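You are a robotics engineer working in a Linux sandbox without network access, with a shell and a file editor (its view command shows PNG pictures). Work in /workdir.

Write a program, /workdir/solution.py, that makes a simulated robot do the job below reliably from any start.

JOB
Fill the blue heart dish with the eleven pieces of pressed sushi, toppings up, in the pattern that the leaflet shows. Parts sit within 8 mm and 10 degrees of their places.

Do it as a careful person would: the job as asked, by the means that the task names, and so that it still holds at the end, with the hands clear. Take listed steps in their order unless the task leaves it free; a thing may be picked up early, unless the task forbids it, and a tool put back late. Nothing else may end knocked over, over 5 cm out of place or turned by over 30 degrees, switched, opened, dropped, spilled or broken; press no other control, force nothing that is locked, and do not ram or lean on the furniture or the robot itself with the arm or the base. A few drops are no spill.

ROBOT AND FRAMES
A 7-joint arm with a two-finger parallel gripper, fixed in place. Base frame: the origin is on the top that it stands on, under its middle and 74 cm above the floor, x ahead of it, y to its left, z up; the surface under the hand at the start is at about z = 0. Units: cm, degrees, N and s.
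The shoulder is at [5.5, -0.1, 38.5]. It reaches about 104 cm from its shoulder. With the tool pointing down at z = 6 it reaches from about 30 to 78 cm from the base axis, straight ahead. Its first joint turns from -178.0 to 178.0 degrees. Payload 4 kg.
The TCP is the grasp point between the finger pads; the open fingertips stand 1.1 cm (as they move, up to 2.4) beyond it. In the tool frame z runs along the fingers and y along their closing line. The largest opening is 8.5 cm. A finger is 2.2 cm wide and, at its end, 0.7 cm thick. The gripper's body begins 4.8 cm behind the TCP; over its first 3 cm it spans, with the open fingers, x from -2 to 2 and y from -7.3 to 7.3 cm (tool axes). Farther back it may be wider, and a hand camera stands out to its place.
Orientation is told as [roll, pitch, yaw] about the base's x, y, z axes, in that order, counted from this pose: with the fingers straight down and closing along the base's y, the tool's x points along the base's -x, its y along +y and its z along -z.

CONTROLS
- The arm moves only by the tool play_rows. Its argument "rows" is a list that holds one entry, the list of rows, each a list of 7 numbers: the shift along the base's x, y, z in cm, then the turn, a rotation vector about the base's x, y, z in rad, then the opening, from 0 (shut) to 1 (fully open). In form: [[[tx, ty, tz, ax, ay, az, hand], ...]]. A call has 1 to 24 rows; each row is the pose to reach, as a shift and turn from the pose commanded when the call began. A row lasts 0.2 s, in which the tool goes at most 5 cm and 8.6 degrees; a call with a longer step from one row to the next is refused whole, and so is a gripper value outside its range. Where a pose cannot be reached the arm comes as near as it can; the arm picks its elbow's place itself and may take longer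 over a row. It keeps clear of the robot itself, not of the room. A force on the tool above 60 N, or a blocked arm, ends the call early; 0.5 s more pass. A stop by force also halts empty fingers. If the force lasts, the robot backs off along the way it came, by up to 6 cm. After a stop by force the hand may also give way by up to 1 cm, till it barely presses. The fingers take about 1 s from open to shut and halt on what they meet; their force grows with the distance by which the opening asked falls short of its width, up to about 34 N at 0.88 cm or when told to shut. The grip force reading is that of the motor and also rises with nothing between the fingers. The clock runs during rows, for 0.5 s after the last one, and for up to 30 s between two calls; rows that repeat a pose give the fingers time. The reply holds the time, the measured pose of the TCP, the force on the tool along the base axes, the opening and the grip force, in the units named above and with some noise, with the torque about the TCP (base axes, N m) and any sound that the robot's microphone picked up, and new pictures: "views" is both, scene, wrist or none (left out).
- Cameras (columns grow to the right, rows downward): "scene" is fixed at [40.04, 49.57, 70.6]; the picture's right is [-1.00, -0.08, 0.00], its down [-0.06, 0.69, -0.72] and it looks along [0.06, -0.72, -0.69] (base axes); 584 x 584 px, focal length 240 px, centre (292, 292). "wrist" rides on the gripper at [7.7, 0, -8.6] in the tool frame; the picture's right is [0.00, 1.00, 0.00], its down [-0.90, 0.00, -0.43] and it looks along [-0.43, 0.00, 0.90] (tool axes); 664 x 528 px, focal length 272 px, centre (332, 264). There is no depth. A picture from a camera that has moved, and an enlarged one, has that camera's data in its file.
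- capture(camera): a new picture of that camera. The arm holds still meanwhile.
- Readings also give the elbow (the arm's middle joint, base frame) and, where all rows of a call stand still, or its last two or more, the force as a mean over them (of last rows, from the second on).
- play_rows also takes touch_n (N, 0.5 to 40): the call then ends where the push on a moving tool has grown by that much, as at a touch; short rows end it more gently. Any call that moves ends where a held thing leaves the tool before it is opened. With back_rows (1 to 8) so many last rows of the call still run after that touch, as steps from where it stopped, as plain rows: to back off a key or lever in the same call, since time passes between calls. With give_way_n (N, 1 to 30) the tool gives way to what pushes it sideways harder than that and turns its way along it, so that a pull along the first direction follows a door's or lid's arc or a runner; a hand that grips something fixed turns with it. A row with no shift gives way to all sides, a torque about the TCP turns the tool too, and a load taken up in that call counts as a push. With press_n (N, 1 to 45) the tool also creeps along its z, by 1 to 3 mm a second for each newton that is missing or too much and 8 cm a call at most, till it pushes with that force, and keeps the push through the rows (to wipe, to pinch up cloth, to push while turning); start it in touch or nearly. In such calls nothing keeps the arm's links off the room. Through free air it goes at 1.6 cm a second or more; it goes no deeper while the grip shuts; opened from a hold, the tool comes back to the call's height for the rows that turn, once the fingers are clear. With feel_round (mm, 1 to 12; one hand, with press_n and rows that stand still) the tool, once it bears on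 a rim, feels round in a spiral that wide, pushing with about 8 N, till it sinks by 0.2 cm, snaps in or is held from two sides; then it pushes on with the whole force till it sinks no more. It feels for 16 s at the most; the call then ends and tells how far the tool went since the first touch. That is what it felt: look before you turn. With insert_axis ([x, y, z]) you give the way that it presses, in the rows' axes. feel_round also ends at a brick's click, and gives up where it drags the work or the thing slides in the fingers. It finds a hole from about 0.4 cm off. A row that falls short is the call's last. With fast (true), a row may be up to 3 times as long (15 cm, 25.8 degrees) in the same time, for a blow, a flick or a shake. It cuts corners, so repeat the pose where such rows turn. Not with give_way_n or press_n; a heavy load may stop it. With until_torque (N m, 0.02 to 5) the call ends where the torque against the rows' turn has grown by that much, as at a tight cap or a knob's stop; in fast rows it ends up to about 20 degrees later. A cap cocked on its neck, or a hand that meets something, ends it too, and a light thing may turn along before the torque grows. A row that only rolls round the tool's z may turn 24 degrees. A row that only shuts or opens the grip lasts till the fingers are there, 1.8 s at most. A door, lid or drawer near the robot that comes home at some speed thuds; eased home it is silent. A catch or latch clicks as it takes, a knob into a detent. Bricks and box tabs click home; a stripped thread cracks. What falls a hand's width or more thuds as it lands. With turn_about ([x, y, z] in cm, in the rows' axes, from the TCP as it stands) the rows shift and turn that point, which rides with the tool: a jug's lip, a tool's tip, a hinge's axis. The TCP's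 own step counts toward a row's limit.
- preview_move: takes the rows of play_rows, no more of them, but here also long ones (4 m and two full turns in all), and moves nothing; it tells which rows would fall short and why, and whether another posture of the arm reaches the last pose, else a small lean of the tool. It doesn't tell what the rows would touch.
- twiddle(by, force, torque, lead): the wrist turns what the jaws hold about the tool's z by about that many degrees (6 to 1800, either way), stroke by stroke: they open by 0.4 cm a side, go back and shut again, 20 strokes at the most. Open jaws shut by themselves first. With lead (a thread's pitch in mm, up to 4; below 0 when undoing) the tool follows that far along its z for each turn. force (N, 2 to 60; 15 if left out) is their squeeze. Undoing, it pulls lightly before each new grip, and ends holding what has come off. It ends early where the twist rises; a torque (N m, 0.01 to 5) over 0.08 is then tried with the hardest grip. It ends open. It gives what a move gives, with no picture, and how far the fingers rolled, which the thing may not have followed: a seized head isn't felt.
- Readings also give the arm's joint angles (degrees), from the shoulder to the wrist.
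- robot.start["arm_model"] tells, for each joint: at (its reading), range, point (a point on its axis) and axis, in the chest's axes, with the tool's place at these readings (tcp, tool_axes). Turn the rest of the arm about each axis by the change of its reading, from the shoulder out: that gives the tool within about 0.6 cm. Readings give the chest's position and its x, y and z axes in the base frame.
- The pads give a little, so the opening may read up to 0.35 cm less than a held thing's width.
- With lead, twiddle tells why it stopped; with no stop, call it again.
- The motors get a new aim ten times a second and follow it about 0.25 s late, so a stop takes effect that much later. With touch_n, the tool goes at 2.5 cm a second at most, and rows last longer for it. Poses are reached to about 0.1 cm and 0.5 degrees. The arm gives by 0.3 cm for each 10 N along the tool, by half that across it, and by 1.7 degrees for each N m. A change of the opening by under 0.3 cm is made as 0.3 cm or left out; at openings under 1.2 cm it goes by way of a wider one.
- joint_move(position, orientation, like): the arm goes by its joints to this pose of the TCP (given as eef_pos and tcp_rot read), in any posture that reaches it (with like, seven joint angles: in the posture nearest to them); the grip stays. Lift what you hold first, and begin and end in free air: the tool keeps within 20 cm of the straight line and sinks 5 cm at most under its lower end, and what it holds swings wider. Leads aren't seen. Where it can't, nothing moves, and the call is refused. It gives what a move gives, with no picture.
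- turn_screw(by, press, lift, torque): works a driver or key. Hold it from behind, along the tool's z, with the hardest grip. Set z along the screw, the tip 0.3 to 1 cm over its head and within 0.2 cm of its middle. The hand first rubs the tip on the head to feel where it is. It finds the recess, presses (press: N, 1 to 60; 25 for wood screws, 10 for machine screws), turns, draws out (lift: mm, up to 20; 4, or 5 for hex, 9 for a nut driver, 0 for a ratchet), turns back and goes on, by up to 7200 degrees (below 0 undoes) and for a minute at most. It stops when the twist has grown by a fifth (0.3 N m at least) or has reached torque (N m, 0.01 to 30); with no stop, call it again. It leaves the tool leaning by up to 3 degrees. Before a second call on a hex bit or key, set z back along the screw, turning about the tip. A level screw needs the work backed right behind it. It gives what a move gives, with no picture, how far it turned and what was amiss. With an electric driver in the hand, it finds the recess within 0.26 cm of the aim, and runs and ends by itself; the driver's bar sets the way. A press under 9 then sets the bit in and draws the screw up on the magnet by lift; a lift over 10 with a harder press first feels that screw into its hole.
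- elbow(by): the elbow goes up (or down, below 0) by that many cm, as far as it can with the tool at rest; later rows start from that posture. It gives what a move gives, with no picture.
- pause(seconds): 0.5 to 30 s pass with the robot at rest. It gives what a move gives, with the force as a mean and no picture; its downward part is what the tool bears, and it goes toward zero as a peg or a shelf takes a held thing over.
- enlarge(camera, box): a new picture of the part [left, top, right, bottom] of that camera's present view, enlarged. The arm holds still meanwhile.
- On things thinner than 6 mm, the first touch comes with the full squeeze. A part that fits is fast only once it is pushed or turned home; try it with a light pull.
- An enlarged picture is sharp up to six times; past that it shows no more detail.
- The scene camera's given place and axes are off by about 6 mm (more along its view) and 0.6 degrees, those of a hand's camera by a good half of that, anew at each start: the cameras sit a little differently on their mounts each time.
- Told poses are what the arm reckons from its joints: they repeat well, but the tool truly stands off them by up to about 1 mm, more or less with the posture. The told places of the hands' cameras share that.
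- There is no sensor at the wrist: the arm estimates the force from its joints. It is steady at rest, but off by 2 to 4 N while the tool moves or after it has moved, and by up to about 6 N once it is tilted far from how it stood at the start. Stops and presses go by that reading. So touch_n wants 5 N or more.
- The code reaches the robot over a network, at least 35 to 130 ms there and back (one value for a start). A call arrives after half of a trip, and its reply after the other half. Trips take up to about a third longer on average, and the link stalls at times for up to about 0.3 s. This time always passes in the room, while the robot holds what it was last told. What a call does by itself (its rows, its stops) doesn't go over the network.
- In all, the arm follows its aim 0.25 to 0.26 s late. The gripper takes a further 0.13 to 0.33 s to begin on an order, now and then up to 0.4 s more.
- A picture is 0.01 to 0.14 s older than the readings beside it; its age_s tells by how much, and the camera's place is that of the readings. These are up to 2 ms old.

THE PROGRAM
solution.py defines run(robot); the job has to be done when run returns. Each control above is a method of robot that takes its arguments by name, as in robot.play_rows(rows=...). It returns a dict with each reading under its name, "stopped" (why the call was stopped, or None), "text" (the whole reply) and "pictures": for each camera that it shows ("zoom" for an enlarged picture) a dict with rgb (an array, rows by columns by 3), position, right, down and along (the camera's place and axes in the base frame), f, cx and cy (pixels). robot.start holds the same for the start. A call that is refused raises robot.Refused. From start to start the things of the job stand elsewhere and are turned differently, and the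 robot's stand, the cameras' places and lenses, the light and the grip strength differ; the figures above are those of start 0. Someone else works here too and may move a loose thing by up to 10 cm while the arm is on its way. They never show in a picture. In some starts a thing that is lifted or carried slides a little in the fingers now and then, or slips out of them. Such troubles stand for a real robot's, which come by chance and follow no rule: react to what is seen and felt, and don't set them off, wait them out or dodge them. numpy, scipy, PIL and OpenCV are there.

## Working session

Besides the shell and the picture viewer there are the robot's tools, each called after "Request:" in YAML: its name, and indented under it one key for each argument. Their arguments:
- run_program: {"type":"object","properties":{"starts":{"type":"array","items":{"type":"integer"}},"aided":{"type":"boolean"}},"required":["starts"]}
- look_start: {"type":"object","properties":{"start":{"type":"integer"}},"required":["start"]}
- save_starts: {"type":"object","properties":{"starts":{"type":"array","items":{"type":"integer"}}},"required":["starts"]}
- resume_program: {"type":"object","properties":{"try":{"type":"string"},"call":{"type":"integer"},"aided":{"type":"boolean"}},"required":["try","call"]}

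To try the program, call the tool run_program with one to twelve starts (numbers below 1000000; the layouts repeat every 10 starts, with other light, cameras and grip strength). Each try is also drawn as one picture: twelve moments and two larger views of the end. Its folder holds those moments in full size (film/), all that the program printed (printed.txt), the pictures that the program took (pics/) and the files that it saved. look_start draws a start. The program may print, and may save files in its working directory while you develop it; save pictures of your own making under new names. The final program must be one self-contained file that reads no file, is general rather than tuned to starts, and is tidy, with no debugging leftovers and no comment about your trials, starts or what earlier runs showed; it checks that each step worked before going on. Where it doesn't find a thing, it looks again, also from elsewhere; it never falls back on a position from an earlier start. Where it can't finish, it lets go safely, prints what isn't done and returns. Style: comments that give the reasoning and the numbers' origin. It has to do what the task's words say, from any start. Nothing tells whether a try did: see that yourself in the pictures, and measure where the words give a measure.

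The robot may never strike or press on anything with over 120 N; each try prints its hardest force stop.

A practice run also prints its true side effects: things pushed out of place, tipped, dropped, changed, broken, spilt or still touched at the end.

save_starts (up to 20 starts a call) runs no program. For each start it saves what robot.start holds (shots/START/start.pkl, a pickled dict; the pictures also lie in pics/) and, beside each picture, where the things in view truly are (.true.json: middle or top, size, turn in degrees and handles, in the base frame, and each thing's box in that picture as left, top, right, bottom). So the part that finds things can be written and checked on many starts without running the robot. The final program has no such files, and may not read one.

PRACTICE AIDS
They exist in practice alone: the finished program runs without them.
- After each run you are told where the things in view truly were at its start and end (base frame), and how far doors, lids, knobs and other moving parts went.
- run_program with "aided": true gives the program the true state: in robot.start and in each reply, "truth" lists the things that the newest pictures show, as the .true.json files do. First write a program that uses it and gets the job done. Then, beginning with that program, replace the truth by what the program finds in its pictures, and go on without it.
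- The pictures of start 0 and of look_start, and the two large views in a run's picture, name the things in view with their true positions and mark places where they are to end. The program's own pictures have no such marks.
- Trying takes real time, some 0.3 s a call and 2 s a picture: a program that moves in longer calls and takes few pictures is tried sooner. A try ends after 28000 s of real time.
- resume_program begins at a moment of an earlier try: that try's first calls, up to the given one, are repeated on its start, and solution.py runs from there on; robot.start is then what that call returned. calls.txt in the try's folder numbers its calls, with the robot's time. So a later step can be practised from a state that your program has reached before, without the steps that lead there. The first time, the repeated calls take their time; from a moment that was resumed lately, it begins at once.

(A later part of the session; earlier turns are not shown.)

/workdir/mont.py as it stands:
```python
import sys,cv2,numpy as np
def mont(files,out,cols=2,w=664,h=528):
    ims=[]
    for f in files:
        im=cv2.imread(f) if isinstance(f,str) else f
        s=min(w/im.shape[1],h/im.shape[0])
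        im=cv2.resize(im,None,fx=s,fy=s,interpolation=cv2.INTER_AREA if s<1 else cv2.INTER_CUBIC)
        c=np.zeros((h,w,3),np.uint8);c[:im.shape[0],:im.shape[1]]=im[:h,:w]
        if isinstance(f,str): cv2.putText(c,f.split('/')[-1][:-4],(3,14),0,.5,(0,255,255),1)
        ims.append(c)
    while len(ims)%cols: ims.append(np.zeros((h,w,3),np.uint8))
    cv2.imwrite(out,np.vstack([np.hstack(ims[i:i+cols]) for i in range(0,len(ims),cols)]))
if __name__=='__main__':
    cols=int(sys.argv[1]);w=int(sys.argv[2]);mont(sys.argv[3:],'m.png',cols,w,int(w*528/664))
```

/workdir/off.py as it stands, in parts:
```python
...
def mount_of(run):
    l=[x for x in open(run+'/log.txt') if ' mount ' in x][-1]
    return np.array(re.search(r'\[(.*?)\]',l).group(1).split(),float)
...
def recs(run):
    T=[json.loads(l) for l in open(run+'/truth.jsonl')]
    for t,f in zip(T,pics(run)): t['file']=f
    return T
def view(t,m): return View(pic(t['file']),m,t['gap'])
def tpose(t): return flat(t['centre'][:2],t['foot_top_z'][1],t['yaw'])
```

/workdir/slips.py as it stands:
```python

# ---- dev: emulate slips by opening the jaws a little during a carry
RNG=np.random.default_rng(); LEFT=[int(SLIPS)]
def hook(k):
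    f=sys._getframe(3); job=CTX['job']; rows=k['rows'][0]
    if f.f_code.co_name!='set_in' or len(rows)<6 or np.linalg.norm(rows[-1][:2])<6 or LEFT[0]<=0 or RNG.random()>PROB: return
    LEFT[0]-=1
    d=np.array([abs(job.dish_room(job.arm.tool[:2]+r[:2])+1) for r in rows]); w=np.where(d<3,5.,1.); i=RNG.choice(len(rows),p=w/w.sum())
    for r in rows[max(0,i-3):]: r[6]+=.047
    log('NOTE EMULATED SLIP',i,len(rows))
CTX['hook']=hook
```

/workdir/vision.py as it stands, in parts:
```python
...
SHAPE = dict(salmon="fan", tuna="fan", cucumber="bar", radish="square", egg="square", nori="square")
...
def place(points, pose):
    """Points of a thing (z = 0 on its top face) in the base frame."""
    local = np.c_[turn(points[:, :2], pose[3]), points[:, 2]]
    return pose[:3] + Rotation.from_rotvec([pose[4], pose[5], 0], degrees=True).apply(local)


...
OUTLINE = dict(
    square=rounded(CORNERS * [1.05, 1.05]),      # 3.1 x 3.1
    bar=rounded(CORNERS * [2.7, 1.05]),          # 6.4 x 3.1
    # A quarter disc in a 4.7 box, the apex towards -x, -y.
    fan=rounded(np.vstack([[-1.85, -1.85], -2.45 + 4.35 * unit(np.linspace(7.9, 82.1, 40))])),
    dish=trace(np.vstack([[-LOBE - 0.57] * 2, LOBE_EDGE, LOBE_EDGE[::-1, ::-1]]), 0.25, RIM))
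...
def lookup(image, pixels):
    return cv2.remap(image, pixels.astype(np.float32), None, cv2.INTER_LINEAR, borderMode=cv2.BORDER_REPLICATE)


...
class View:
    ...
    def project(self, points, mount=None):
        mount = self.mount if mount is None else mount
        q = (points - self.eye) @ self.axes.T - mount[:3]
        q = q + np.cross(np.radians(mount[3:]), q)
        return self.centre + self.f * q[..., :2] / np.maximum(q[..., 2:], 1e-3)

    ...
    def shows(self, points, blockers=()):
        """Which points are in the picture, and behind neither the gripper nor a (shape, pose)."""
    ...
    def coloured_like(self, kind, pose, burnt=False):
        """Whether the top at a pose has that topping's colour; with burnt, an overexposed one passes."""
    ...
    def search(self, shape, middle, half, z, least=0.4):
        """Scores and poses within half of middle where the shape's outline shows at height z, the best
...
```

```bash
cd /workdir && sed -n 470,923p job.py
```

```text
        found, hand = {}, self.arm.hand()
        for swing in (None, -70 * hand, 0, 70 * hand):
            view = self.look_at_dish(swing)
            for number in set(numbers) - set(found):
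                kind = SLOTS[number].kind
                pose, support = snap([view], sunk(SHAPE[kind]), self.slot_pose(number), [0.3, 0.3, 0, 4, 0, 0])
                local = self.in_slot(number, pose)
                if local is not None and support > SURE and view.coloured_like(kind, pose, burnt=True):
                    found[number] = local
            if len(found) == len(numbers):
                break
        self.filled = found

    # -- fetching a piece

    def strain(self, tool):
        """The cost of a pose for the arm."""
        swing, reach, axes = abs(tool[3] - azimuth(tool)), np.linalg.norm(tool[:2] - AXIS), tool_axes(tool)
        wrist = tool[:3] - WRIST_BACK * axes[:, 2]
        # A wound-up hand, and near the base the camera towards it.
        cost = (swing / 90) ** 4 + 100 * (swing > 168) + 0.1 * max(0, swing - 50) * max(0, 24 - reach)
        # A wrist too near the base, also once the hand has drawn back, or leant aside: both swing the elbow out.
        cost += 100 * max(0, WRIST_LEAST - min(np.linalg.norm(wrist_from_axis(t)) for t in (tool, drawn_back(tool, 5))))
        cost += (turn(wrist[:2] - AXIS, -azimuth(tool))[1] / 8) ** 4
        # Far from the food there may be a wall.
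        cost += 20 * max(0, np.linalg.norm(wrist[:2] - [tool[:2], self.nearest_food(wrist[:2])], axis=1).min() - ROAM)
        if self.leaflet is not None:     # the hand keeps 2 cm from it, and the wrist, which is thicker, 7
            normal, offset = self.leaflet
            room = min(((tool[:3] + BODY @ axes.T) @ normal).min() - 2, wrist @ normal - 7)
            cost += np.clip(8 * (offset - room), 0, 30)  # no veto, since the plane is wider than the leaflet
        return cost

    def lowest_tips(self, shape, pose, side):
        """How far down the open fingers can go beside a piece: to just over what lies under them."""
        inner = HOLD[shape].width / 2
        feet = np.array([[x, s * y] for x in np.linspace(-PAD_HALF, PAD_HALF, 5) for s in (-1, 1)
                         for y in np.linspace(inner, inner + PLAY / 2 + 0.9, 4)])
        return max(self.ground(pose[:2] + turn(HOLD[shape].at + turn(feet, side), pose[3]), pose).max(), FLOOR_Z) + 0.13

    def plan(self, pose, number):
        """The grasps that take a piece to a slot, the easiest first. The pitch stays, so the piece stays level."""
        shape, grasps = SHAPE[SLOTS[number].kind], []
        for side, spin in product(HOLD[shape].sides, range(0, 360, PERIOD[shape])):
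            end = self.slot_pose(number, spin)
            # A deep grip is the safer, but where the tips must stay over the neighbours the piece
            # has that much further to drop. Squares are light and hold at less.
            deepest = 1.6 if self.lowest_tips(shape, end, side) < TOP_Z else 1.15 if shape == "square" else 1.35
            room = pose[2] - self.lowest_tips(shape, pose, side)
            for pitch in range(-32, 33, 2):
                depth = min(deepest, room - dip(pitch))
                cost = sum(self.strain(tool_for(shape, p, side, pitch, depth)) for p in (pose, end))
                cost += abs(pitch) / 2 + 10 * (deepest - depth) + 100 * (depth < 0.7)
                grasps.append(Grasp(cost, side, pitch, depth, spin))
        return sorted(grasps)

    def try_out(self, pose, number):
        """The easiest grasp for which the arm reaches both ends, or None."""
        shape = SHAPE[SLOTS[number].kind]
        for grasp in self.plan(pose, number)[:40]:
            ends = [tool_for(shape, p, *grasp[1:4]) for p in (pose, self.slot_pose(number, grasp.spin))]
            ways = [drawn_back(end, rise) for end in ends for rise in (9, 0, 9)]
            if grasp.cost < TOO_HARD and self.arm.reaches(ways, HOLD[shape].width + PLAY):
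                return grasp
        return None

    def choose(self):
        """The next slot, and the piece for it that also leaves the other slot of its kind a good one.
        Among pieces of one shape the leaflet leaves the order free, so an awkward one can wait."""
        free = [k for k in range(len(SLOTS)) if k not in self.filled]
        for number in [k for k in free if SHAPE[SLOTS[k].kind] == SHAPE[SLOTS[free[0]].kind]]:
            kind = SLOTS[number].kind
            poses, later = self.loose[kind], [k for k in self.wanted(kind) if k != number]
            costs = np.array([self.plan(pose, number)[0].cost for pose in poses])
            rest = [min((self.plan(p, k)[0].cost for k in later for p in poses if p is not pose), default=0)
                    for pose in poses]
            if min(costs) < TOO_HARD:
                return number, poses.pop(np.argmin(np.where(costs < TOO_HARD, costs + rest, np.inf)))
        return free[0], self.loose[SLOTS[free[0]].kind].pop(0)

    def spot(self, view, kind, near, half):
        """The loose piece of that kind that shows nearest to a pose, or None. Strong light burns a pale topping
        out and merges it with the steel tray, so a third of an outline will do for one just where it should be."""
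        shape = SHAPE[kind]
        starts = [(pose, False) for _, pose in view.search(shape, near[:2], half, near[2], least=0.56)]
        starts += [(pose, True) for _, pose in view.search(shape, near[:2], 2, near[2], least=0.25)[:1]
                   if np.linalg.norm(pose[:2] - near[:2]) < 0.6 and abs(wrap(pose[3] - near[3], PERIOD[shape])) < 10]
        for start, expected in sorted(starts, key=lambda s: np.linalg.norm(s[0][:2] - near[:2])):
            if view.coloured_like(kind, start, burnt=expected) and not self.is_taken(start[:2], 1):
                pose, support = snap([view], OUTLINE[shape], start, [0.15, 0.15, 0.25, 3, 0, 0], self.blockers())
                if support > (0.3 if expected else 0.6):
                    pose[3] = near[3] + wrap(pose[3] - near[3], PERIOD[shape])
                    return pose
        return None

    def close_in(self, number, pose):
        """Comes to rest just over a piece. Someone may be moving it, so it has to show at the same
        place from further up and from there. Returns its pose and the grasp, or None."""
        arm, kind = self.arm, SLOTS[number].kind
        shape = SHAPE[kind]
        for _ in range(6):
            self.trail[kind] = [pose[:2]]
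            grasp = self.try_out(pose, number)
            if grasp is None:
                return None
            arm.travel(drawn_back(tool_for(shape, pose, *grasp[1:4]), 11), 12, gap=HOLD[shape].width + PLAY)
            before, pose = pose, self.spot(arm.look(), kind, pose, 10.5)
            if pose is None:
                return None
            if np.linalg.norm(pose[:2] - before[:2]) > 0.7 or abs(pose[3] - before[3]) > 12:
                continue
            arm.go(drawn_back(tool_for(shape, pose, *grasp[1:4]), 4))
            view = arm.look(pose[:3], 5)
            closer = self.spot(view, kind, pose, 2)
            if closer is not None and np.linalg.norm(closer[:2] - pose[:2]) < 0.4:
                self.learn_colours(view, kind, closer)
                return closer, grasp
        return None

    def pick(self, tool, width, rise, spare):
        """Goes down from rise over a pose, or to within spare of it, and closes until the motor feels the piece."""
        arm = self.arm
        if not arm.go(drawn_back(tool, rise), step=2):
            return False
        if not arm.go(tool, step=1, touch_n=8):          # a tray's rim, say
            arm.go(drawn_back(arm.tool, 0.4), step=1)
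        if np.linalg.norm(arm.tool[:3] - tool[:3]) < spare:
            for squeeze in SQUEEZE + 0.05 * np.arange(7):        # a piece may be dented, and so narrower
                arm.go(arm.tool, gap=width - squeeze)
                if arm.feels():
                    self.home = arm.tool
                    return True
                arm.go(arm.tool, gap=width + PLAY)       # the jaws make no steps under 0.3
        arm.go(drawn_back(arm.tool, rise), step=2)
        return False

    # -- setting it in

    def in_hand(self, view, kind, expected, side):
        """The held piece's pose, or None. The pads keep it centred and narrow it by up to 0.3; it
        mainly slides down, and may turn."""
        shape, ahead, across = SHAPE[kind], unit(self.arm.tool[3]), unit(self.arm.tool[3] + 90)
        points, normals, sort = OUTLINE[shape]
        line = np.r_[unit(side + 90), 0]
        inwards = np.outer((points - [*HOLD[shape].at, 0]) @ line, line) / HOLD[shape].width
        spread = [[*(0.12 * ahead), 0, 0, 0, 0], [*(0.1 * across), 0, 0, 0, 0], [0, 0, 0.45, 0, 0, 0],
                  [0, 0, 0, 3, 0, 0], [0, 0, 0, 0, *(2 * across)]]
        pose, support = max((snap([view], Outline(points - by * inwards, normals, sort), expected, spread)
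                             for by in (0.05, 0.17, 0.3)), key=lambda fit: fit[1])
        if support > 0.6 and view.coloured_like(kind, pose, burnt=True):
            self.learn_colours(view, kind, pose)
            return pose
        if not self.arm.feels():
            self.home = None
        # If the light hides the piece time after time, it is set in by feel; the check after that remains.
        return expected if self.home is not None and self.failures > 1 else None

    def dish_under_hand(self, view, held):
        """The dish's pose from what shows of its rim and its pieces, or None if it has been moved."""
        parts = [OUTLINE["dish"]]
        for number, local in self.filled.items():
            points, normals, sort = OUTLINE[SHAPE[SLOTS[number].kind]]
            parts.append((place(points, shifted(local, 0, 0, -RIM_Z)), place(normals, flat((0, 0), 0, local[3])), sort))
        whole = Outline(*map(np.concatenate, zip(*parts)))
        dish, support = snap([view], whole, self.dish, [0.08, 0.08, 0, 0.3, 0, 0], self.blockers() + [held])
        # Fingers and shadows cost some support, but a dish that stands elsewhere gets 0.3 at most.
        return dish if support > 0.35 else self.dish if self.failures > 1 else None

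    def measure(self, kind, expected, side):
        """The held piece's pose and the dish's; None if either is not where it should be."""
        held = self.in_hand(self.arm.look(expected[:3], 5), kind, expected, side)
        dish = None if held is None else self.dish_under_hand(self.arm.look(), (SHAPE[kind], held))
        return (None, None) if dish is None else (held, dish)

    def set_in(self, number, grasp, depth):
        """Carries the held piece to its slot and lets go. False if it is still held, or was lost."""
        arm, kind = self.arm, SLOTS[number].kind
        shape = SHAPE[kind]
        local = best_place(number, self.filled) + [0, 0, 0, grasp.spin, 0, 0]
        expected = at_height(in_dish(self.dish, local), CARRY_TIPS + dip(grasp.pitch) + depth)
        hover = tool_for(shape, expected, grasp.side, grasp.pitch, depth)
        self.trail[kind] = list(np.linspace(hover[:2], arm.tool[:2], 3))
        arm.go(shifted(arm.tool, 0, 0, 1), step=1)
        if not arm.go(drawn_back(arm.tool, max(0, hover[2] - arm.tool[2])), hover, step=3):
            return False
        held, dish = self.measure(kind, shifted(expected, 0, 0, -0.25), grasp.side)
        if held is None:
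            return False
        target = in_dish(dish, local)
        twist = target[3] - held[3]
        tips = self.lowest_tips(shape, target, grasp.side)
        down = min(CARRY_TIPS - max(tips, RIM_Z + 0.13), held[2] - TOP_Z - 0.1)
        xy = target[:2] + turn(hover[:2] - held[:2], twist)
        above = np.array([*xy, hover[2] - 0.1, hover[3] + twist, *hover[4:]])
        arm.go(above, step=1)
        arm.go(at_height(above, hover[2] - down), step=0.6)
        # A piece that has caught on something is pushed up or tilted in the fingers, and the dish
        # may have been moved even now.
        expected = flat(target[:2], held[2] - down, target[3])
        lowered, _ = self.measure(kind, expected, grasp.side)
        fits = lowered is not None and max(lowered[2] - expected[2], np.linalg.norm(lowered[:2] - expected[:2])) < 0.35
        if fits:
            arm.go(arm.tool, arm.tool, gap=HOLD[shape].width + 0.7)
            self.home = None
        arm.go(above, step=1.5)
        return fits

    def set_down(self, *roll):
        """Sets down whatever is in the hand at its home, by touch, takes it on through these poses, and clears it."""
        if self.home is not None:
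            arm, home, self.home = self.arm, self.home, None
            z = max(arm.tool[2], home[2] + 4.5)
            arm.go(at_height(arm.tool, z), drawn_back(home, z - home[2]), drawn_back(home, 2), step=3)
            if arm.go(shifted(home, 0, 0, 0.1), step=0.6, touch_n=8):
                arm.go(*roll, step=2)
            arm.go(arm.tool, arm.tool, gap=min(arm.gap + PLAY, FULL_GAP))
            arm.go(drawn_back(arm.tool, 5), step=2)

    def fill(self):
        """One attempt at the next slot."""
        number, pose = self.choose()
        shape, found = SHAPE[SLOTS[number].kind], self.close_in(number, pose)
        if found is None:
            return
        pose, grasp = found
        tool = tool_for(shape, pose, *grasp[1:4])
        if self.pick(tool, HOLD[shape].width, grasp.depth + 0.5, grasp.depth - 0.6) \
                and self.set_in(number, grasp, grasp.depth - (self.arm.tool[2] - tool[2])):
            aslant = self.arm.look(self.slot_pose(number)[:3], 5)
            self.inspect([*self.filled, number])
            # From above, a piece that rests on an edge looks much like one that is down.
            if number in self.filled and snap([aslant], sunk(shape), in_dish(self.dish, self.filled[number]),
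                                              [0.06, 0.06, 0, 0.5, 0, 0])[1] < 0.6:
                del self.filled[number]
        else:
            self.set_down()
            self.look_at_dish()
        self.failures += 1
        if number in self.filled:
            self.failures = self.hunts[SLOTS[number].kind] = 0

    # -- getting a piece back

    def ring(self, centre):
        """Enlarged views of a place from all round, as far as that is possible near the food."""
        arm, views = self.arm, []
        for out, left, swing in RING[::arm.hand()]:
            xy = within(centre[:2] + turn([out, left], azimuth(centre)), AXIS, FAR)
            arm.travel(arm.over(within(xy, self.nearest_food(xy), ROAM), HIGH, swing), HIGH, step=4.5)
            views.append(arm.look(centre, 8))
        return views

    def hunt(self, kind):
        """The pose of a piece that is not where it should be, and the views of it: sought where it was last
        handled, in the dish, and then all over the table. A likely blob from above gets a closer look."""
        arm, shape, tried = self.arm, SHAPE[kind], []
        palettes = {name: palette(samples) for name, samples in self.colours.items()}
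        places = self.trail[kind] + [self.dish_middle()[:2]]
        for xy in places + sorted(STATIONS[:12], key=lambda xy: np.linalg.norm(xy - places[0])):
            arm.travel(arm.over(xy, HIGH), HIGH, gap=FULL_GAP, step=4.5)
            centre = np.r_[xy, TRAY_Z + HEIGHT]
            view = arm.look(centre, 13)
            blobs = cv2.GaussianBlur(evidence(view, palettes, kind, self.known(), centre, 0).max(2), (0, 0),
                                     0.7 * view.scale(centre), borderType=cv2.BORDER_CONSTANT)
            peaks = np.argwhere((blobs == maximum_filter(blobs, int(3 * view.scale(centre)))) & (blobs > 0.15))
            for ray in view.rays(peaks[np.argsort(-blobs[tuple(peaks.T)])][:2, ::-1]):
                centre = view.eye + ray * (centre[2] - view.eye[2]) / ray[2]
                if any(np.linalg.norm(centre - other) < 1.5 for other in tried):
                    continue
                tried.append(centre)
                views = self.ring(centre)
                maps = [evidence(v, palettes, kind, self.known(), centre, 6) for v in views]
                pose, merit = locate(views, maps, shape, centre)
                if merit > 0.3:          # whether it lies level, the edges of its top tell more finely
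                    level, support = snap(views, sunk(shape), flat(pose, *pose[2:4]), [0.15, 0.15, 0.15, 3, 0, 0])
                    return level if tilt(pose) < 12 and support > 0.58 else pose, views
        raise GiveUp(f"a {kind} piece is not to be found")

    def measure_neighbours(self, pose, views):
        """Measures the loose pieces beside a fallen one anew, for it may have hit them."""
        for kind, poses in self.loose.items():
            for other in [p for p in poses if np.linalg.norm(p[:2] - pose[:2]) < 7]:
                moved, support = snap(views, sunk(SHAPE[kind]), other, [0.4, 0.4, 0.12, 5, 0, 0])
                if support > 0.45:
                    other[:] = at_height(moved, other[2])

    def clearance(self, tool, width, but=None):
        points = tool[:3] + hand_points(width) @ tool_axes(tool).T
        return (points[:, 2] - self.ground(points[:, :2], but)).min()

    def grips(self, shape, pose):
        """Ways to grip a piece however it lies: cost, tool pose and width. The nearer to its middle the
        pads lie, the less it swings between them, so the tips go as far past that as there is room. But
        a topping that lies underneath would give them a mere corner to hold: they stay above it, on the rice."""
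        by_rice = tilt(pose) > 170
        for at, line, width, cost in LINES[shape]:
            middle, end = place(np.array([[*at, -HEIGHT / 2]]) + [[0, 0, 0], line], pose)
            width -= 2 * OVERHANG * by_rice
            for y, pitch in product(np.outer([1, -1], end - middle) / np.linalg.norm(line), range(-30, 31, 5)):
                heading = azimuth(middle) + wrap(np.degrees(np.arctan2(-y[0], y[1])) - azimuth(middle))
                tips = np.array([*middle, heading, pitch, np.degrees(np.arcsin(y[2].clip(-1, 1)))])
                deepest = HEIGHT / 2 - SLAB - dip(pitch) if by_rice else 0.8
                for past in np.arange(deepest, -0.46, -0.25) if abs(tips[5]) < 40 else ():
                    tool = shifted(tips, *(tool_axes(tips)[:, 2] * (past - fingertip(width))))
                    if self.clearance(tool, width, pose) > 0.15 and self.strain(tool) < 2 * TOO_HARD:
                        awkward = (pitch / 12) ** 2 + (tips[5] / 10) ** 2 + 60 * (deepest - past) ** 2
                        yield cost + self.strain(tool) + awkward, tool, width
                        break

    def relays(self, kind, pose):
        """Ways to take a piece, just as it lies, to a free place on a tray and turn it towards upright there:
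        the grip, its width and the poses of the roll; the best first. What has failed before should not come
        up again and again, so the more searches the piece has needed, the more chance has a say."""
        shape = SHAPE[kind]
        body, frame = place(SKIN[shape].points, pose), place(np.eye(3), pose) - pose[:3]

        def turned(grip, heading, lean):
            """The piece's own axes, as rows."""
            return frame @ tool_axes(grip) @ tool_axes(np.array([0, 0, 0, heading, *lean])).T

        turns, options = [], []
        for cost, grip, width in self.grips(shape, pose):
            cost += RANDOM.exponential(6 * max(0, self.hunts[kind] - 1))
            turns += [(cost + tilt_cost(shape, turned(grip, 0, lean)) + (np.hypot(*lean) / 15) ** 2, grip, width, lean)
                      for lean in LEANS if lean[0] >= -55 or poised(body, grip, (0, 0), 0, lean)[2] > 4]
        turns.sort(key=lambda t: t[0])
        gaps = [(a + b) / 2 for a, b in combinations(self.tray_places, 2) if 9 < np.linalg.norm(a - b) < 14]
        places = [xy for xy in [*self.tray_places, *gaps, pose[:2]]
                  if not self.is_taken(xy, 3.5) and self.dish_room(xy) < -4]
        for (cost, grip, width, lean), xy, swing in product(turns[:60], places, range(-150, 151, 30)):
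            heading, way = azimuth(xy) + swing, np.linalg.norm(xy - pose[:2])
            strain = max(self.strain(np.array([*xy, 4, heading, *part])) for part in (grip[4:], lean))
            axes = turned(grip, heading, lean)
            # Left on its side, it is easiest to stand up with the topping away from the robot.
            cost += 15 * (axes[2, 2] < 0.6) * (1 - axes[2, :2] @ unit(azimuth(xy)))
            if strain < TOO_HARD:
                options.append((cost + strain + 0.1 * way + 20 * (way < 2), axes, grip, width, xy, heading, lean))
        for _, axes, grip, width, xy, heading, lean in sorted(options, key=lambda option: option[0])[:600]:
            roll = [poised(body, grip, xy, heading, part) for part in np.linspace(grip[4:], lean, 6)]
            lands = flat(xy, TRAY_Z + HEIGHT, np.degrees(np.arctan2(axes[0, 1], axes[0, 0])))
            if all(self.clearance(tool, width) > 0 for tool in roll) \
                    and (axes[2, 2] < 0.6 or all(self.plan(lands, k)[0].cost < TOO_HARD for k in self.wanted(kind))):
                yield grip, width, roll

    def relay(self, kind, pose):
        """Takes a piece to a tray and turns it towards upright there. False if there is no way."""
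        arm, strays = self.arm, self.strays
        self.strays = [stray for stray in strays if stray[1] is not pose]
        for grip, width, roll in self.relays(kind, pose):
            ways = [in_reach(drawn_back(grip, 9)), grip, drawn_back(grip, 6), drawn_back(roll[0], 6), roll[0], roll[-1]]
            if arm.reaches(ways, width + PLAY):
                break
        else:
            self.strays = strays
            return False
        self.trail[kind] = [pose[:2]]
        arm.travel(ways[0], 14, gap=width + PLAY)
        if self.pick(grip, width, 3, 0.5):
            self.trail[kind] = list(np.linspace(roll[-1][:2], pose[:2], 3))
            arm.go(shifted(arm.tool, 0, 0, 1.5), step=0.8)
            if arm.go(*ways[2:4], step=3):
                self.home = roll[0]
                self.set_down(*roll[1:])
            self.set_down()
        arm.go(upright(arm.tool, 12))
        return True

    def nudge(self, kind, pose):
        """Pushes a piece that is hemmed in or propped up into the open, with the narrow sides of both
        fingers, whose tips stay over a tray's rim (1.4). False if there is no way."""
        arm, body = self.arm, place(SKIN[SHAPE[kind]].points, pose)
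        middle, options = body.mean(0)[:2], []
        for way in range(0, 360, 15):
            push = NUDGE * unit(way)
            blocked = np.mean([self.ground(body[::3, :2] + k * push, pose) > body[::3, 2] + 0.3 for k in (0.5, 1)])
            crowded = np.mean(self.ground(middle + push + 4 * unit(np.arange(0, 360, 20)), pose) > 1.5)
            # A tray's rim runs some 6 cm outside of the places where the pieces stood: keep off it.
            before, after = cdist([middle, middle + push], self.tray_places).min(1)
            cost = 300 * blocked + 30 * crowded + 3 * (after if before < 7.5 else max(0, 9 - after))
            cost += RANDOM.exponential(2 * self.hunts[kind])
            for heading, pitch, z in product((way, way + 180), range(-30, 31, 15), (1.55, 2.3, 3.3)):
                tips = np.array([*middle, z + dip(pitch), azimuth(middle) + wrap(heading - azimuth(middle)), pitch, 0])
                tool = shifted(tips, *(-tool_axes(tips)[:, 2] * fingertip(PLAY)))
                strain = max(self.strain(shifted(tool, *(k * push), 0)) for k in (-1.5, 0))
                if tips[2] < body[:, 2].max() - 0.6 and strain < TOO_HARD:
                    options.append((cost + strain + abs(pitch) / 3 + 5 * z, tool, np.r_[push, 0, 0, 0, 0]))
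        for _, tool, push in sorted(options, key=lambda option: option[0]):
            behind = (tool - k * push for k in np.arange(0.5, 1.8, 0.08))
            start = next((t for t in behind if self.clearance(t, 0) > 0.15), None)
            if start is None or any(self.clearance(start + k * push, 0, pose) < 0.1 for k in np.linspace(0, 1, 6)):
                continue
            ways = [in_reach(drawn_back(start, 9)), drawn_back(start, 3), start, start + push]
            if arm.reaches(ways, PLAY):
                self.trail[kind] = [middle + push[:2]]
                arm.travel(ways[0], 14, gap=PLAY)
                if arm.go(ways[1], step=2) and arm.go(start, step=1, touch_n=8):
                    arm.go(ways[3], step=0.4, touch_n=7)
                    arm.go(arm.tool - 0.1 * push, step=0.4)
                arm.go(drawn_back(arm.tool, 5), upright(arm.tool, 12), step=2)
                return True
        return False

    def dislodge(self, kind, pose):
        """Where all grips are shallow or lopsided, pushing and gripping take turns; else each fourth try is a push."""
        easy = any(cost < 25 for cost, _, _ in self.grips(SHAPE[kind], pose))
        if self.hunts[kind] % 4 in ((0,) if easy else (1, 3)):
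            return self.nudge(kind, pose) or self.relay(kind, pose)
        return self.relay(kind, pose) or self.nudge(kind, pose)

    def recover(self):
        """Accounts for the missing pieces. One that cannot be fetched as it lies goes back to a tray,
        the topmost first; so nothing is ever set in on top of a stray."""
        for kind in self.missing():
            pose, views = self.hunt(kind)
            self.hunts[kind] += 1
            self.measure_neighbours(pose, views)
            slots = [k for k in self.wanted(kind) if self.in_slot(k, pose) is not None]
            if slots:
                self.filled[slots[0]] = self.in_slot(slots[0], pose)
            # If fetching it from where it lies keeps failing, every third time it is moved.
            elif tilt(pose) == 0 and self.dish_room(pose[:2]) < -2 and self.hunts[kind] % 3 \
                    and all(self.try_out(pose, k) is not None for k in self.wanted(kind)):
                self.loose[kind].append(pose)
            else:
                self.strays.append((kind, pose))
        strays = sorted(self.strays, key=lambda s: -place(SKIN[SHAPE[s[0]]].points, s[1])[:, 2].mean())
        if strays and not any(self.dislodge(*stray) for stray in strays):
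            raise GiveUp(f"the fingers cannot get at a {strays[0][0]} piece")
        self.strays = []
        self.look_at_dish()

    def work(self):
        views = self.find_dish()
        self.calibrate()
        self.survey(views)
        for _ in range(5 * len(SLOTS)):
            if len(self.filled) == len(SLOTS):
                return
            if self.missing():
                self.recover()
            else:
                self.fill()


def run(robot):
    job = Job(robot)
    try:
        job.work()
    except (GiveUp, robot.Refused) as reason:
        print("Stopped:", reason)
    finally:
        job.set_down()
        job.arm.go(at_height(job.arm.tool, max(job.arm.tool[2], 16)))
    missing = [slot.kind for number, slot in enumerate(SLOTS) if number not in job.filled]
    print("Not in place: " + ", ".join(missing) if missing else "All eleven pieces are in place.")
```

```bash
cd /workdir && cat off.py && cat build.sh && cat debug.py && cat t38.py && ls runs/052_start311 runs/052_start311/pics | head -80 && cat runs/052_start311/log.txt | head -80
```

```text
# offline helpers
import json,glob,cv2,numpy as np,time,re
exec(open('vision.py').read()+open('job.py').read())
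np.set_printoptions(precision=2,suppress=True,linewidth=200)
def pic(f):
    c=json.load(open(f[:-4]+'.json')); c['rgb']=cv2.imread(f)[...,::-1].copy(); return c
def mount_of(run):
    l=[x for x in open(run+'/log.txt') if ' mount ' in x][-1]
    return np.array(re.search(r'\[(.*?)\]',l).group(1).split(),float)
def pics(run):
    return sorted([f for f in glob.glob(run+'/pics/*.png') if '/000_' not in f],key=lambda f:int(f.split('/')[-1].split('_')[0]))
def recs(run):
    T=[json.loads(l) for l in open(run+'/truth.jsonl')]
    for t,f in zip(T,pics(run)): t['file']=f
    return T
def view(t,m): return View(pic(t['file']),m,t['gap'])
def tpose(t): return flat(t['centre'][:2],t['foot_top_z'][1],t['yaw'])
cd /workdir
if [ "$1" = dev ]; then cat vision.py job.py debug.py > solution.py
elif [ "$1" = slips ]; then (cat vision.py job.py debug.py; echo "SLIPS=$2; PROB=$3"; cat slips.py) > solution.py
elif [ "$1" = tumble ]; then (cat vision.py job.py debug.py; echo "PLAN=$2"; cat tumble.py) > solution.py
else cat vision.py job.py | grep -v 'self\.dbg' > solution.py; fi
python3 -c "import ast;ast.parse(open('solution.py').read())"


# ---- dev logging
import sys,time,traceback,json
TJ=open('truth.jsonl','w')
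np.set_printoptions(precision=2,suppress=True,linewidth=220)
LOG=open('log.txt','w'); CTX={'n':0,'truth':None,'t':0,'job':None}
def log(*a): print('%5.1f #%d'%(CTX['t'],CTX['n']),*a,file=LOG,flush=True)
class Spy:
    def __init__(s,r):
        s.r=r; s.start=r.start; s.Refused=r.Refused
        if 'wrist' not in (r.start.get('pictures') or {}) or 'eef_pos' not in r.start:
            s.start={**r.pause(seconds=.5),'pictures':r.capture(camera='wrist')['pictures']}; print('{"n":0,"tag":"","gap":8.5,"truth":null}',file=TJ)
    def __getattr__(s,n):
        def f(**k):
            if n=='play_rows' and CTX.get('hook'): CTX['hook'](k)
            r=getattr(s.r,n)(**k); CTX['n']+=1; CTX['t']=r.get('t',CTX['t'])
            if n in('elbow','joint_move'): log('  '+n,CTX.get('j'),'->',np.array(r['joint angles']).round())
            if isinstance(r,dict) and 'joint angles' in r:
                CTX['j']=np.array(r['joint angles']).round(); CTX['jm']=np.maximum(CTX.get('jm',0),abs(CTX['j']))
            if r.get('truth'): CTX['truth']=r['truth']
            if r.get('pictures'):
                c=list(r['pictures'].values())[0]
                print(json.dumps(dict(n=CTX['n'],tag=sys._getframe(2).f_code.co_name,pos=list(map(float,c['position'])),eef=list(map(float,r.get('eef_pos',[]))),gap=float(CTX['job'].arm.gap),truth=r.get('truth')),default=lambda o:np.asarray(o).tolist()),file=TJ,flush=True)
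            if r.get('stopped'): log('  STOP',str(r['stopped'])[:70],r.get('eef_pos'),r.get('finger_gap'),r.get('grasp_force'))
            return r
        return f
def tru(p):
    T=[t for t in CTX['truth'] or [] if 'sushi' in t['name'] and t['name'].split()[0] in SHAPE]
    if not T or p is None: return ''
    t=min(T,key=lambda t:np.linalg.norm(np.array([*t['centre'][:2],t['foot_top_z'][1]])-p[:3]))
    return 'err %s tilt %d'%(np.array([*(p[:2]-t['centre'][:2]),p[2]-t['foot_top_z'][1],wrap(p[3]-t['yaw'],90)]),t['tilt'])
_snap=snap; SN=[]
def snap(*a,**k):
    r=_snap(*a,**k); SN.append((a[2],*r)); return r
_fm=fit_mount
def fit_mount(*a):
    r=_fm(*a); log('mount',r[0],r[1],'%.3f'%r[2],np.array([s[2] for s in SN[-5:]])); return r
def spy(cls,name,show):
    f=getattr(cls,name)
    def g(self,*a,**k):
        n=len(SN); t=time.time(); r=f(self,*a,**k); m=show(self,a,r,SN[n:])
        if m: log(name,*m)
        return r
    setattr(cls,name,g)
spy(Job,'find_dish',lambda s,a,r,sn:(s.dish[:4],len(r),np.array([x[2] for x in sn])))
spy(Job,'survey',lambda s,a,r,sn:({k:[p[:3].round(1).tolist() for p in v] for k,v in s.loose.items()},s.leaflet))
def insp(s,a,r,sn):
    new=[k for k in s.filled if k not in CTX.get('old',{})]; old=CTX.get('old',{}); CTX['old']=dict(s.filled)
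    out=['q',' '.join('%d'%(100*x[2]) for x in sn)]
    for k in new:
        aim=CTX.get('aim',(None,None)); d=s.filled[k]-(aim[1] if aim[0]==k else flat(SLOTS[k].xy,TOP_Z,SLOTS[k].yaw))
        out+=['NEW',k,np.array([*d[:2],wrap(d[3],90)]),tru(in_dish(s.dish,s.filled[k]))]
    for k in a[0]:
        if k not in s.filled: out+=['GONE',k]
        elif k in old and np.linalg.norm((old[k]-s.filled[k])[:2])>.15: out+=['shift',k,(s.filled[k]-old[k])[:2]]
    return out
spy(Job,'inspect',insp)
spy(Job,'fill',lambda s,a,r,sn:('NOTE failure %d'%s.failures if s.failures else '','last q%.2f'%sn[-1][2] if sn else ''))
spy(Job,'hunt',lambda s,a,r,sn:('NOTE',a[0],r[0],'tilt %d'%tilt(r[0]),['%.2f'%x[2] for x in sn]))
spy(Job,'relay',lambda s,a,r,sn:('NOTE done',a[0],r) if r else ('NOTE',a[0],'NO WAY'))
spy(Job,'nudge',lambda s,a,r,sn:('NOTE',a[0],r,s.trail[a[0]],s.arm.tool))
spy(Job,'measure_neighbours',lambda s,a,r,sn:('NOTE',[tru(x[1]) for x in sn],['%.2f'%x[2] for x in sn]) if sn else None)
_lc=locate
def locate(v,m,shape,c):
    r=_lc(v,m,shape,c); mid=place(np.array([[0,0,-1.15]]),r[0])[0]
    T=[t for t in CTX['truth'] or [] if t['name'].split()[0] in SHAPE]
    t=min(T,key=lambda t:np.linalg.norm(t['centre']-mid)) if T else None
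    log('NOTE locate',c,'merit %.2f tilt %d'%(r[1],tilt(r[0])),*((t['name'][:6],t['centre'],'err',mid-t['centre'],'tilt',t['tilt']) if t else ())); return r
_pk=Job.pick
def pk(s,tool,w,*a):
    r=_pk(s,tool,w,*a); log('pick' if sys._getframe(1).f_code.co_name=='fill' else 'NOTE relay pick',r if r else 'None',tool,'gap %.2f -> %.2f %.1f N'%(s.arm.gap,s.arm.reply['finger_gap'],s.arm.reply['grasp_force'])); return r
Job.pick=pk
_sd=Job.set_down
def sd(s,*a):
    if s.home is not None: log('NOTE set_down',s.home)
    _sd(s,*a)
Job.set_down=sd
spy(Job,'spot',lambda s,a,r,sn:(a[1],a[3],'NONE',np.array([x[2] for x in sn])) if r is None else None if a[3]>3 and np.linalg.norm((r-a[2])[:2])<.3 and sn[-1][2]>.8 else (a[1],'d',(r-a[2])[:3],'q%.2f'%sn[-1][2],tru(r)))
spy(Job,'close_in',lambda s,a,r,sn:(a[0],None) if r is None else (a[0],r[0][:4],np.array(r[1])))
def ih(s,a,r,sn):
    d=max(sn,key=lambda x:x[2])[1]-a[2]; h=s.arm.tool[3]
    return ('LOST' if r is None else '',np.array([*turn(d[:2],-h),d[2],d[3],turn(d[4:],-h)[1]]),'q',np.array([x[2] for x in sn]),tru(r))
spy(Job,'in_hand',ih)
spy(Job,'dish_under_hand',lambda s,a,r,sn:('MOVED' if r is None else '',(sn[-1][1]-sn[-1][0])[[0,1,3]],'q%.2f'%sn[-1][2]))
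_bp=best_place
def best_place(n,f):
    r=_bp(n,f); CTX['aim']=(n,r.copy()); return r
_init=Job.__init__
def init(s,r): CTX['job']=s; _init(s,r)
Job.__init__=init
def verdict():
    T=CTX['truth']
    D=[t for t in T or [] if t['name']=='heart dish']
    if not D: return
    d=D[0]; o=np.array(d['centre'][:2])-(7.68-4.95*2**.5)*unit(d['yaw']+90); dish=flat(o,2.1,d['yaw']+45); out=[]; bad=0
    for k,sl in enumerate(SLOTS):
        p=in_dish(dish,flat(sl.xy,TOP_Z,sl.yaw)); C=[t for t in T if t['name'].startswith(sl.kind)]
        if not C: out.append('%d:none'%k); bad+=1; continue
        t=min(C,key=lambda t:np.linalg.norm(t['centre'][:2]-p[:2])); e=np.linalg.norm(t['centre'][:2]-p[:2]); a=wrap(t['yaw']-p[3],PERIOD[SHAPE[sl.kind]])
        b=e>.7 or abs(a)>8 or t['tilt']>5 or abs(t['foot_top_z'][1]-3.1)>.25; bad+=b
        out.append('%s%.1f/%d'%('BAD%d(tilt%d z%.1f) '%(k,t['tilt'],t['foot_top_z'][1]) if b else '',10*e,a))
    log('VERDICT','FAIL' if bad else 'ok',' '.join(out))
_rec=Job.recover
def rec(s):
    if CTX['t']-CTX.setdefault('t0',CTX['t'])>600: raise GiveUp('dev time cap')
    _rec(s)
Job.recover=rec
_run=run
def run(robot):
    t=time.time()
    try: _run(Spy(robot))
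    except Exception: log(traceback.format_exc()); raise
    verdict(); log('real %.0f s'%(time.time()-t),CTX['jm'])
exec(open('off.py').read())
Arm=lambda r:None
rng=np.random.default_rng(1)
for R in ['runs/051_start200','runs/051_start340','runs/051_start333']:
  T=recs(R); mount=mount_of(R); j=Job(None); L=[t for t in T if t['tag']=='look_at_dish']
  for t,k in ((L[0],0),(L[-1],10)):
    v=view(t,mount); d=[x for x in t['truth'] if x['name']=='heart dish'][0]
    o=np.array(d['centre'][:2])-7.68*unit(d['yaw']+90); u=d['yaw']+45
    dish=flat(o+turn([4.95,4.95],u),2.1,u); j.filled={i:flat(SLOTS[i].xy,TOP_Z,SLOTS[i].yaw) for i in range(k)}
    j.dish=dish; ref=snap([v],OUTLINE['dish'],dish,[.25,.25,0,1.5,0,0],j.blockers())[0]; bad=[]
    for _ in range(60):
        j.dish=dish+[*rng.normal(0,.8,2),0,rng.normal(0,5),0,0]
        p,s=snap([v],OUTLINE['dish'],j.dish,[.25,.25,0,1.5,0,0],j.blockers())
        e=np.linalg.norm((p-ref)[:2])+abs(p[3]-ref[3])*.12
        if e>.15: bad.append((round(s,2),round(e,2)))
    print(R,k,len(bad),np.array(sorted(bad)[::-1][:5]).tolist())
runs/052_start311:
calls.txt
film
film.png
log.txt
pics
printed.txt
solution.py
truth.jsonl

runs/052_start311/pics:
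000_scene.json
000_scene.png
000_wrist.json
000_wrist.png
002_wrist.json
002_wrist.png
005_wrist.json
005_wrist.png
007_wrist.json
007_wrist.png
010_wrist.json
010_wrist.png
012_zoom.json
012_zoom.png
014_zoom.json
014_zoom.png
017_zoom.json
017_zoom.png
020_zoom.json
020_zoom.png
024_zoom.json
024_zoom.png
027_wrist.json
027_wrist.png
029_wrist.json
029_wrist.png
032_wrist.json
032_wrist.png
034_wrist.json
034_wrist.png
037_wrist.json
037_wrist.png
040_wrist.json
040_wrist.png
042_wrist.json
042_wrist.png
045_wrist.json
045_wrist.png
048_wrist.json
048_wrist.png
051_wrist.json
051_wrist.png
053_wrist.json
053_wrist.png
056_wrist.json
056_wrist.png
059_wrist.json
059_wrist.png
061_wrist.json
061_wrist.png
064_wrist.json
064_wrist.png
066_wrist.json
066_wrist.png
069_wrist.json
069_wrist.png
071_wrist.json
071_wrist.png
074_zoom.json
074_zoom.png
076_zoom.json
076_zoom.png
078_zoom.json
078_zoom.png
080_zoom.json
080_zoom.png
083_zoom.json
083_zoom.png
085_zoom.json
 12.5 #8 find_dish [ 34.06   2.08   2.1  267.  ] 4 [0.04 0.77 0.92]
 24.2 #16   elbow [-34.  29. -46. 139.  48.  28. -52.] -> [-24.  25. -31. 140.  35.  22. -37.]
 30.7 #19   elbow [-45.  40. -51. 132.  58.  36.  39.] -> [-12.  28.  -5. 133.   7.  19.  92.]
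 30.7 #20 mount [-0.01  0.31 -0.3  -0.14  0.04  0.2 ] [ 34.15   2.13   2.1  267.3    0.     0.  ] 0.022 [0.88 0.97 0.91 0.95 0.96]
129.9 #56 survey {'salmon': [[13.5, -16.0, 2.7]], 'tuna': [[18.9, -34.2, 2.7], [53.6, 23.9, 2.7]], 'cucumber': [[8.1, -25.2, 2.7], [51.6, 12.1, 2.7]], 'radish': [[25.5, -26.2, 2.7]], 'egg': [[19.1, -21.6, 2.7], [45.8, 17.1, 2.7]], 'nori': [[59.2, 18.8, 2.7]]} (array([-0.61,  0.62,  0.5 ]), np.float64(-39.110300733862275))
175.1 #83 VERDICT FAIL BAD0(tilt0 z2.7) 207.7/134 BAD1(tilt0 z2.7) 156.8/-123 BAD2(tilt0 z2.7) 335.4/-36 BAD3(tilt0 z2.7) 275.7/52 BAD4(tilt0 z2.7) 240.0/-39 BAD5(tilt0 z2.7) 172.8/51 BAD6(tilt0 z2.7) 322.3/-42 BAD7(tilt0 z2.7) 301.6/-40 BAD8(tilt0 z2.7) 218.1/37 BAD9(tilt0 z2.7) 173.3/37 BAD10(tilt0 z2.7) 274.4/-42
175.1 #83 real 306 s [ 90.  40.  60. 140.  58.  72. 123.]
```

```bash
cd /workdir && cat > t39.py <<'EOF'
exec(open('off.py').read())
import sys
def col(v,kind,pose):
    points = OUTLINE[SHAPE[kind]].points
    middle = points.mean(0)
    inner = np.vstack([middle + k * (points - middle) for k in (0.3, 0.55, 0.8)])
    rgb = lookup(v.rgb, v.project(place(inner, pose))[None])[0]
    w = rgb.min(1)
    mean = rgb[w <= np.percentile(w, 25)].mean(0)
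    return cv2.cvtColor(mean[None, None], cv2.COLOR_RGB2HSV)[0, 0]
for R in sys.argv[1:]:
  T=recs(R); mount=mount_of(R)
  for t in T:
    if t['tag'] not in('stations',): continue
    v=view(t,mount); out=[]
    for x in t['truth']:
        k=x['name'].split()[0]
        if k in('salmon','radish') and 'sushi' in x['name'] and x['centre'][0]>40:
            p=tpose(x)
            if v.shows(place(OUTLINE[SHAPE[k]].points,p)).mean()<.9: continue
            r=v.search(SHAPE[k],p[:2],1.0,2.7,least=0)[:1]
            out.append('%s s%.2f %s %s'%(k,r[0][0] if r else 0,col(v,k,p),v.coloured_like(k,p)))
    print(t['file'][-14:],v.eye.round(),*out,sep=' | ')
EOF
python3 t39.py runs/052_start311 runs/052_start200
```

```text
/002_wrist.png | [  9. -33.  41.]
/005_wrist.png | [ 23. -29.  41.]
/007_wrist.png | [ 34. -19.  41.] | salmon s0.30 [188.45   0.07   0.94] False | radish s0.61 [256.23   0.22   0.95] False
/010_wrist.png | [39. -5. 41.] | salmon s0.42 [196.11   0.05   0.88] False | radish s0.68 [260.58   0.26   0.87] False
/027_wrist.png | [34. 19. 41.] | salmon s0.57 [194.16   0.06   0.93] False | radish s0.64 [262.14   0.26   0.91] False
/029_wrist.png | [39.  6. 41.] | salmon s0.58 [191.37   0.05   0.9 ] False | radish s0.62 [266.23   0.3    0.88] True
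/032_wrist.png | [38. -9. 41.]
/034_wrist.png | [ 31. -22.  41.]
/037_wrist.png | [ 20. -30.  41.]
/040_wrist.png | [44. 33. 41.] | salmon s0.53 [194.74   0.07   0.86] False | radish s0.70 [260.07   0.26   0.87] False
/042_wrist.png | [53. 18. 41.] | salmon s0.57 [194.06   0.05   0.88] False | radish s0.72 [263.77   0.3    0.84] False
/045_wrist.png | [56.  1. 41.] | salmon s0.35 [20.29  0.03  0.94] False
/048_wrist.png | [ 53. -16.  41.]
/051_wrist.png | [ 42. -35.  41.]
/053_wrist.png | [ 24. -47.  41.]
/056_wrist.png | [  6. -33.  41.]
/059_wrist.png | [ 26. -26.  41.]
/061_wrist.png | [ 36. -15.  41.]
/064_wrist.png | [39. -2. 41.]
/066_wrist.png | [37. 12. 41.] | salmon s0.58 [192.69   0.06   0.9 ] False | radish s0.69 [263.96   0.29   0.87] False
/069_wrist.png | [23. 29. 41.] | salmon s0.56 [195.59   0.08   0.97] False | radish s0.58 [256.5    0.2    0.97] False
/071_wrist.png | [ 9. 33. 41.]
/002_wrist.png | [34. 19. 41.] | salmon s0.71 [48.9   0.31  0.97] True
/005_wrist.png | [39.  6. 41.] | salmon s0.76 [44.97  0.42  0.98] True | radish s0.48 [308.09   0.31   0.94] True
/007_wrist.png | [38. -9. 41.]
/022_wrist.png | [38.  9. 41.]
/024_wrist.png | [39. -5. 41.] | salmon s0.65 [47.95  0.4   0.99] True | radish s0.37 [303.94   0.25   0.94] True
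/027_wrist.png | [ 34. -19.  41.] | salmon s0.44 [56.51  0.31  0.99] False | radish s0.35 [299.96   0.15   0.95] True
/029_wrist.png | [ 23. -29.  41.] | salmon s0.63 [41.52  0.36  0.97] True
/032_wrist.png | [  9. -33.  41.]
/035_wrist.png | [50. 24. 41.]
/037_wrist.png | [56.  8. 41.] | salmon s0.65 [44.94  0.44  0.99] True | radish s0.43 [305.65   0.31   0.95] True
/040_wrist.png | [ 55. -10.  41.] | salmon s0.57 [46.68  0.36  0.98] True | radish s0.45 [305.86   0.21   0.95] True
/043_wrist.png | [ 49. -26.  41.] | salmon s0.37 [52.57  0.23  0.99] True | radish s0.36 [305.69   0.12   0.97] True
/045_wrist.png | [ 34. -42.  41.]
/048_wrist.png | [ 14. -50.  41.]
/050_wrist.png | [ -5. -31.  41.]
/053_wrist.png | [ 17. -32.  41.] | salmon s0.54 [48.61  0.33  0.97] True
/055_wrist.png | [ 29. -24.  41.] | salmon s0.51 [48.52  0.33  0.98] True | radish s0.41 [303.81   0.2    0.95] True
/058_wrist.png | [ 37. -12.  41.] | salmon s0.56 [45.99  0.39  0.98] True | radish s0.39 [306.47   0.24   0.93] True
/060_wrist.png | [39.  2. 41.] | salmon s0.71 [45.68  0.43  0.99] True | radish s0.41 [304.14   0.28   0.96] True
/063_wrist.png | [31. 22. 41.]
/065_wrist.png | [20. 31. 41.]
/268_wrist.png | [38. -9. 41.]
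/270_wrist.png | [ 35. -15.  41.]
/416_wrist.png | [38. -9. 41.]
/418_wrist.png | [39. -1. 41.] | radish s0.47 [311.24   0.35   0.95] True
```

```bash
cd /workdir && python3 mont.py 2 660 runs/052_start311/pics/010_wrist.png runs/052_start311/pics/042_wrist.png runs/052_start311/pics/045_wrist.png runs/052_start311/pics/000_scene.png
```

```text
(no output)
```

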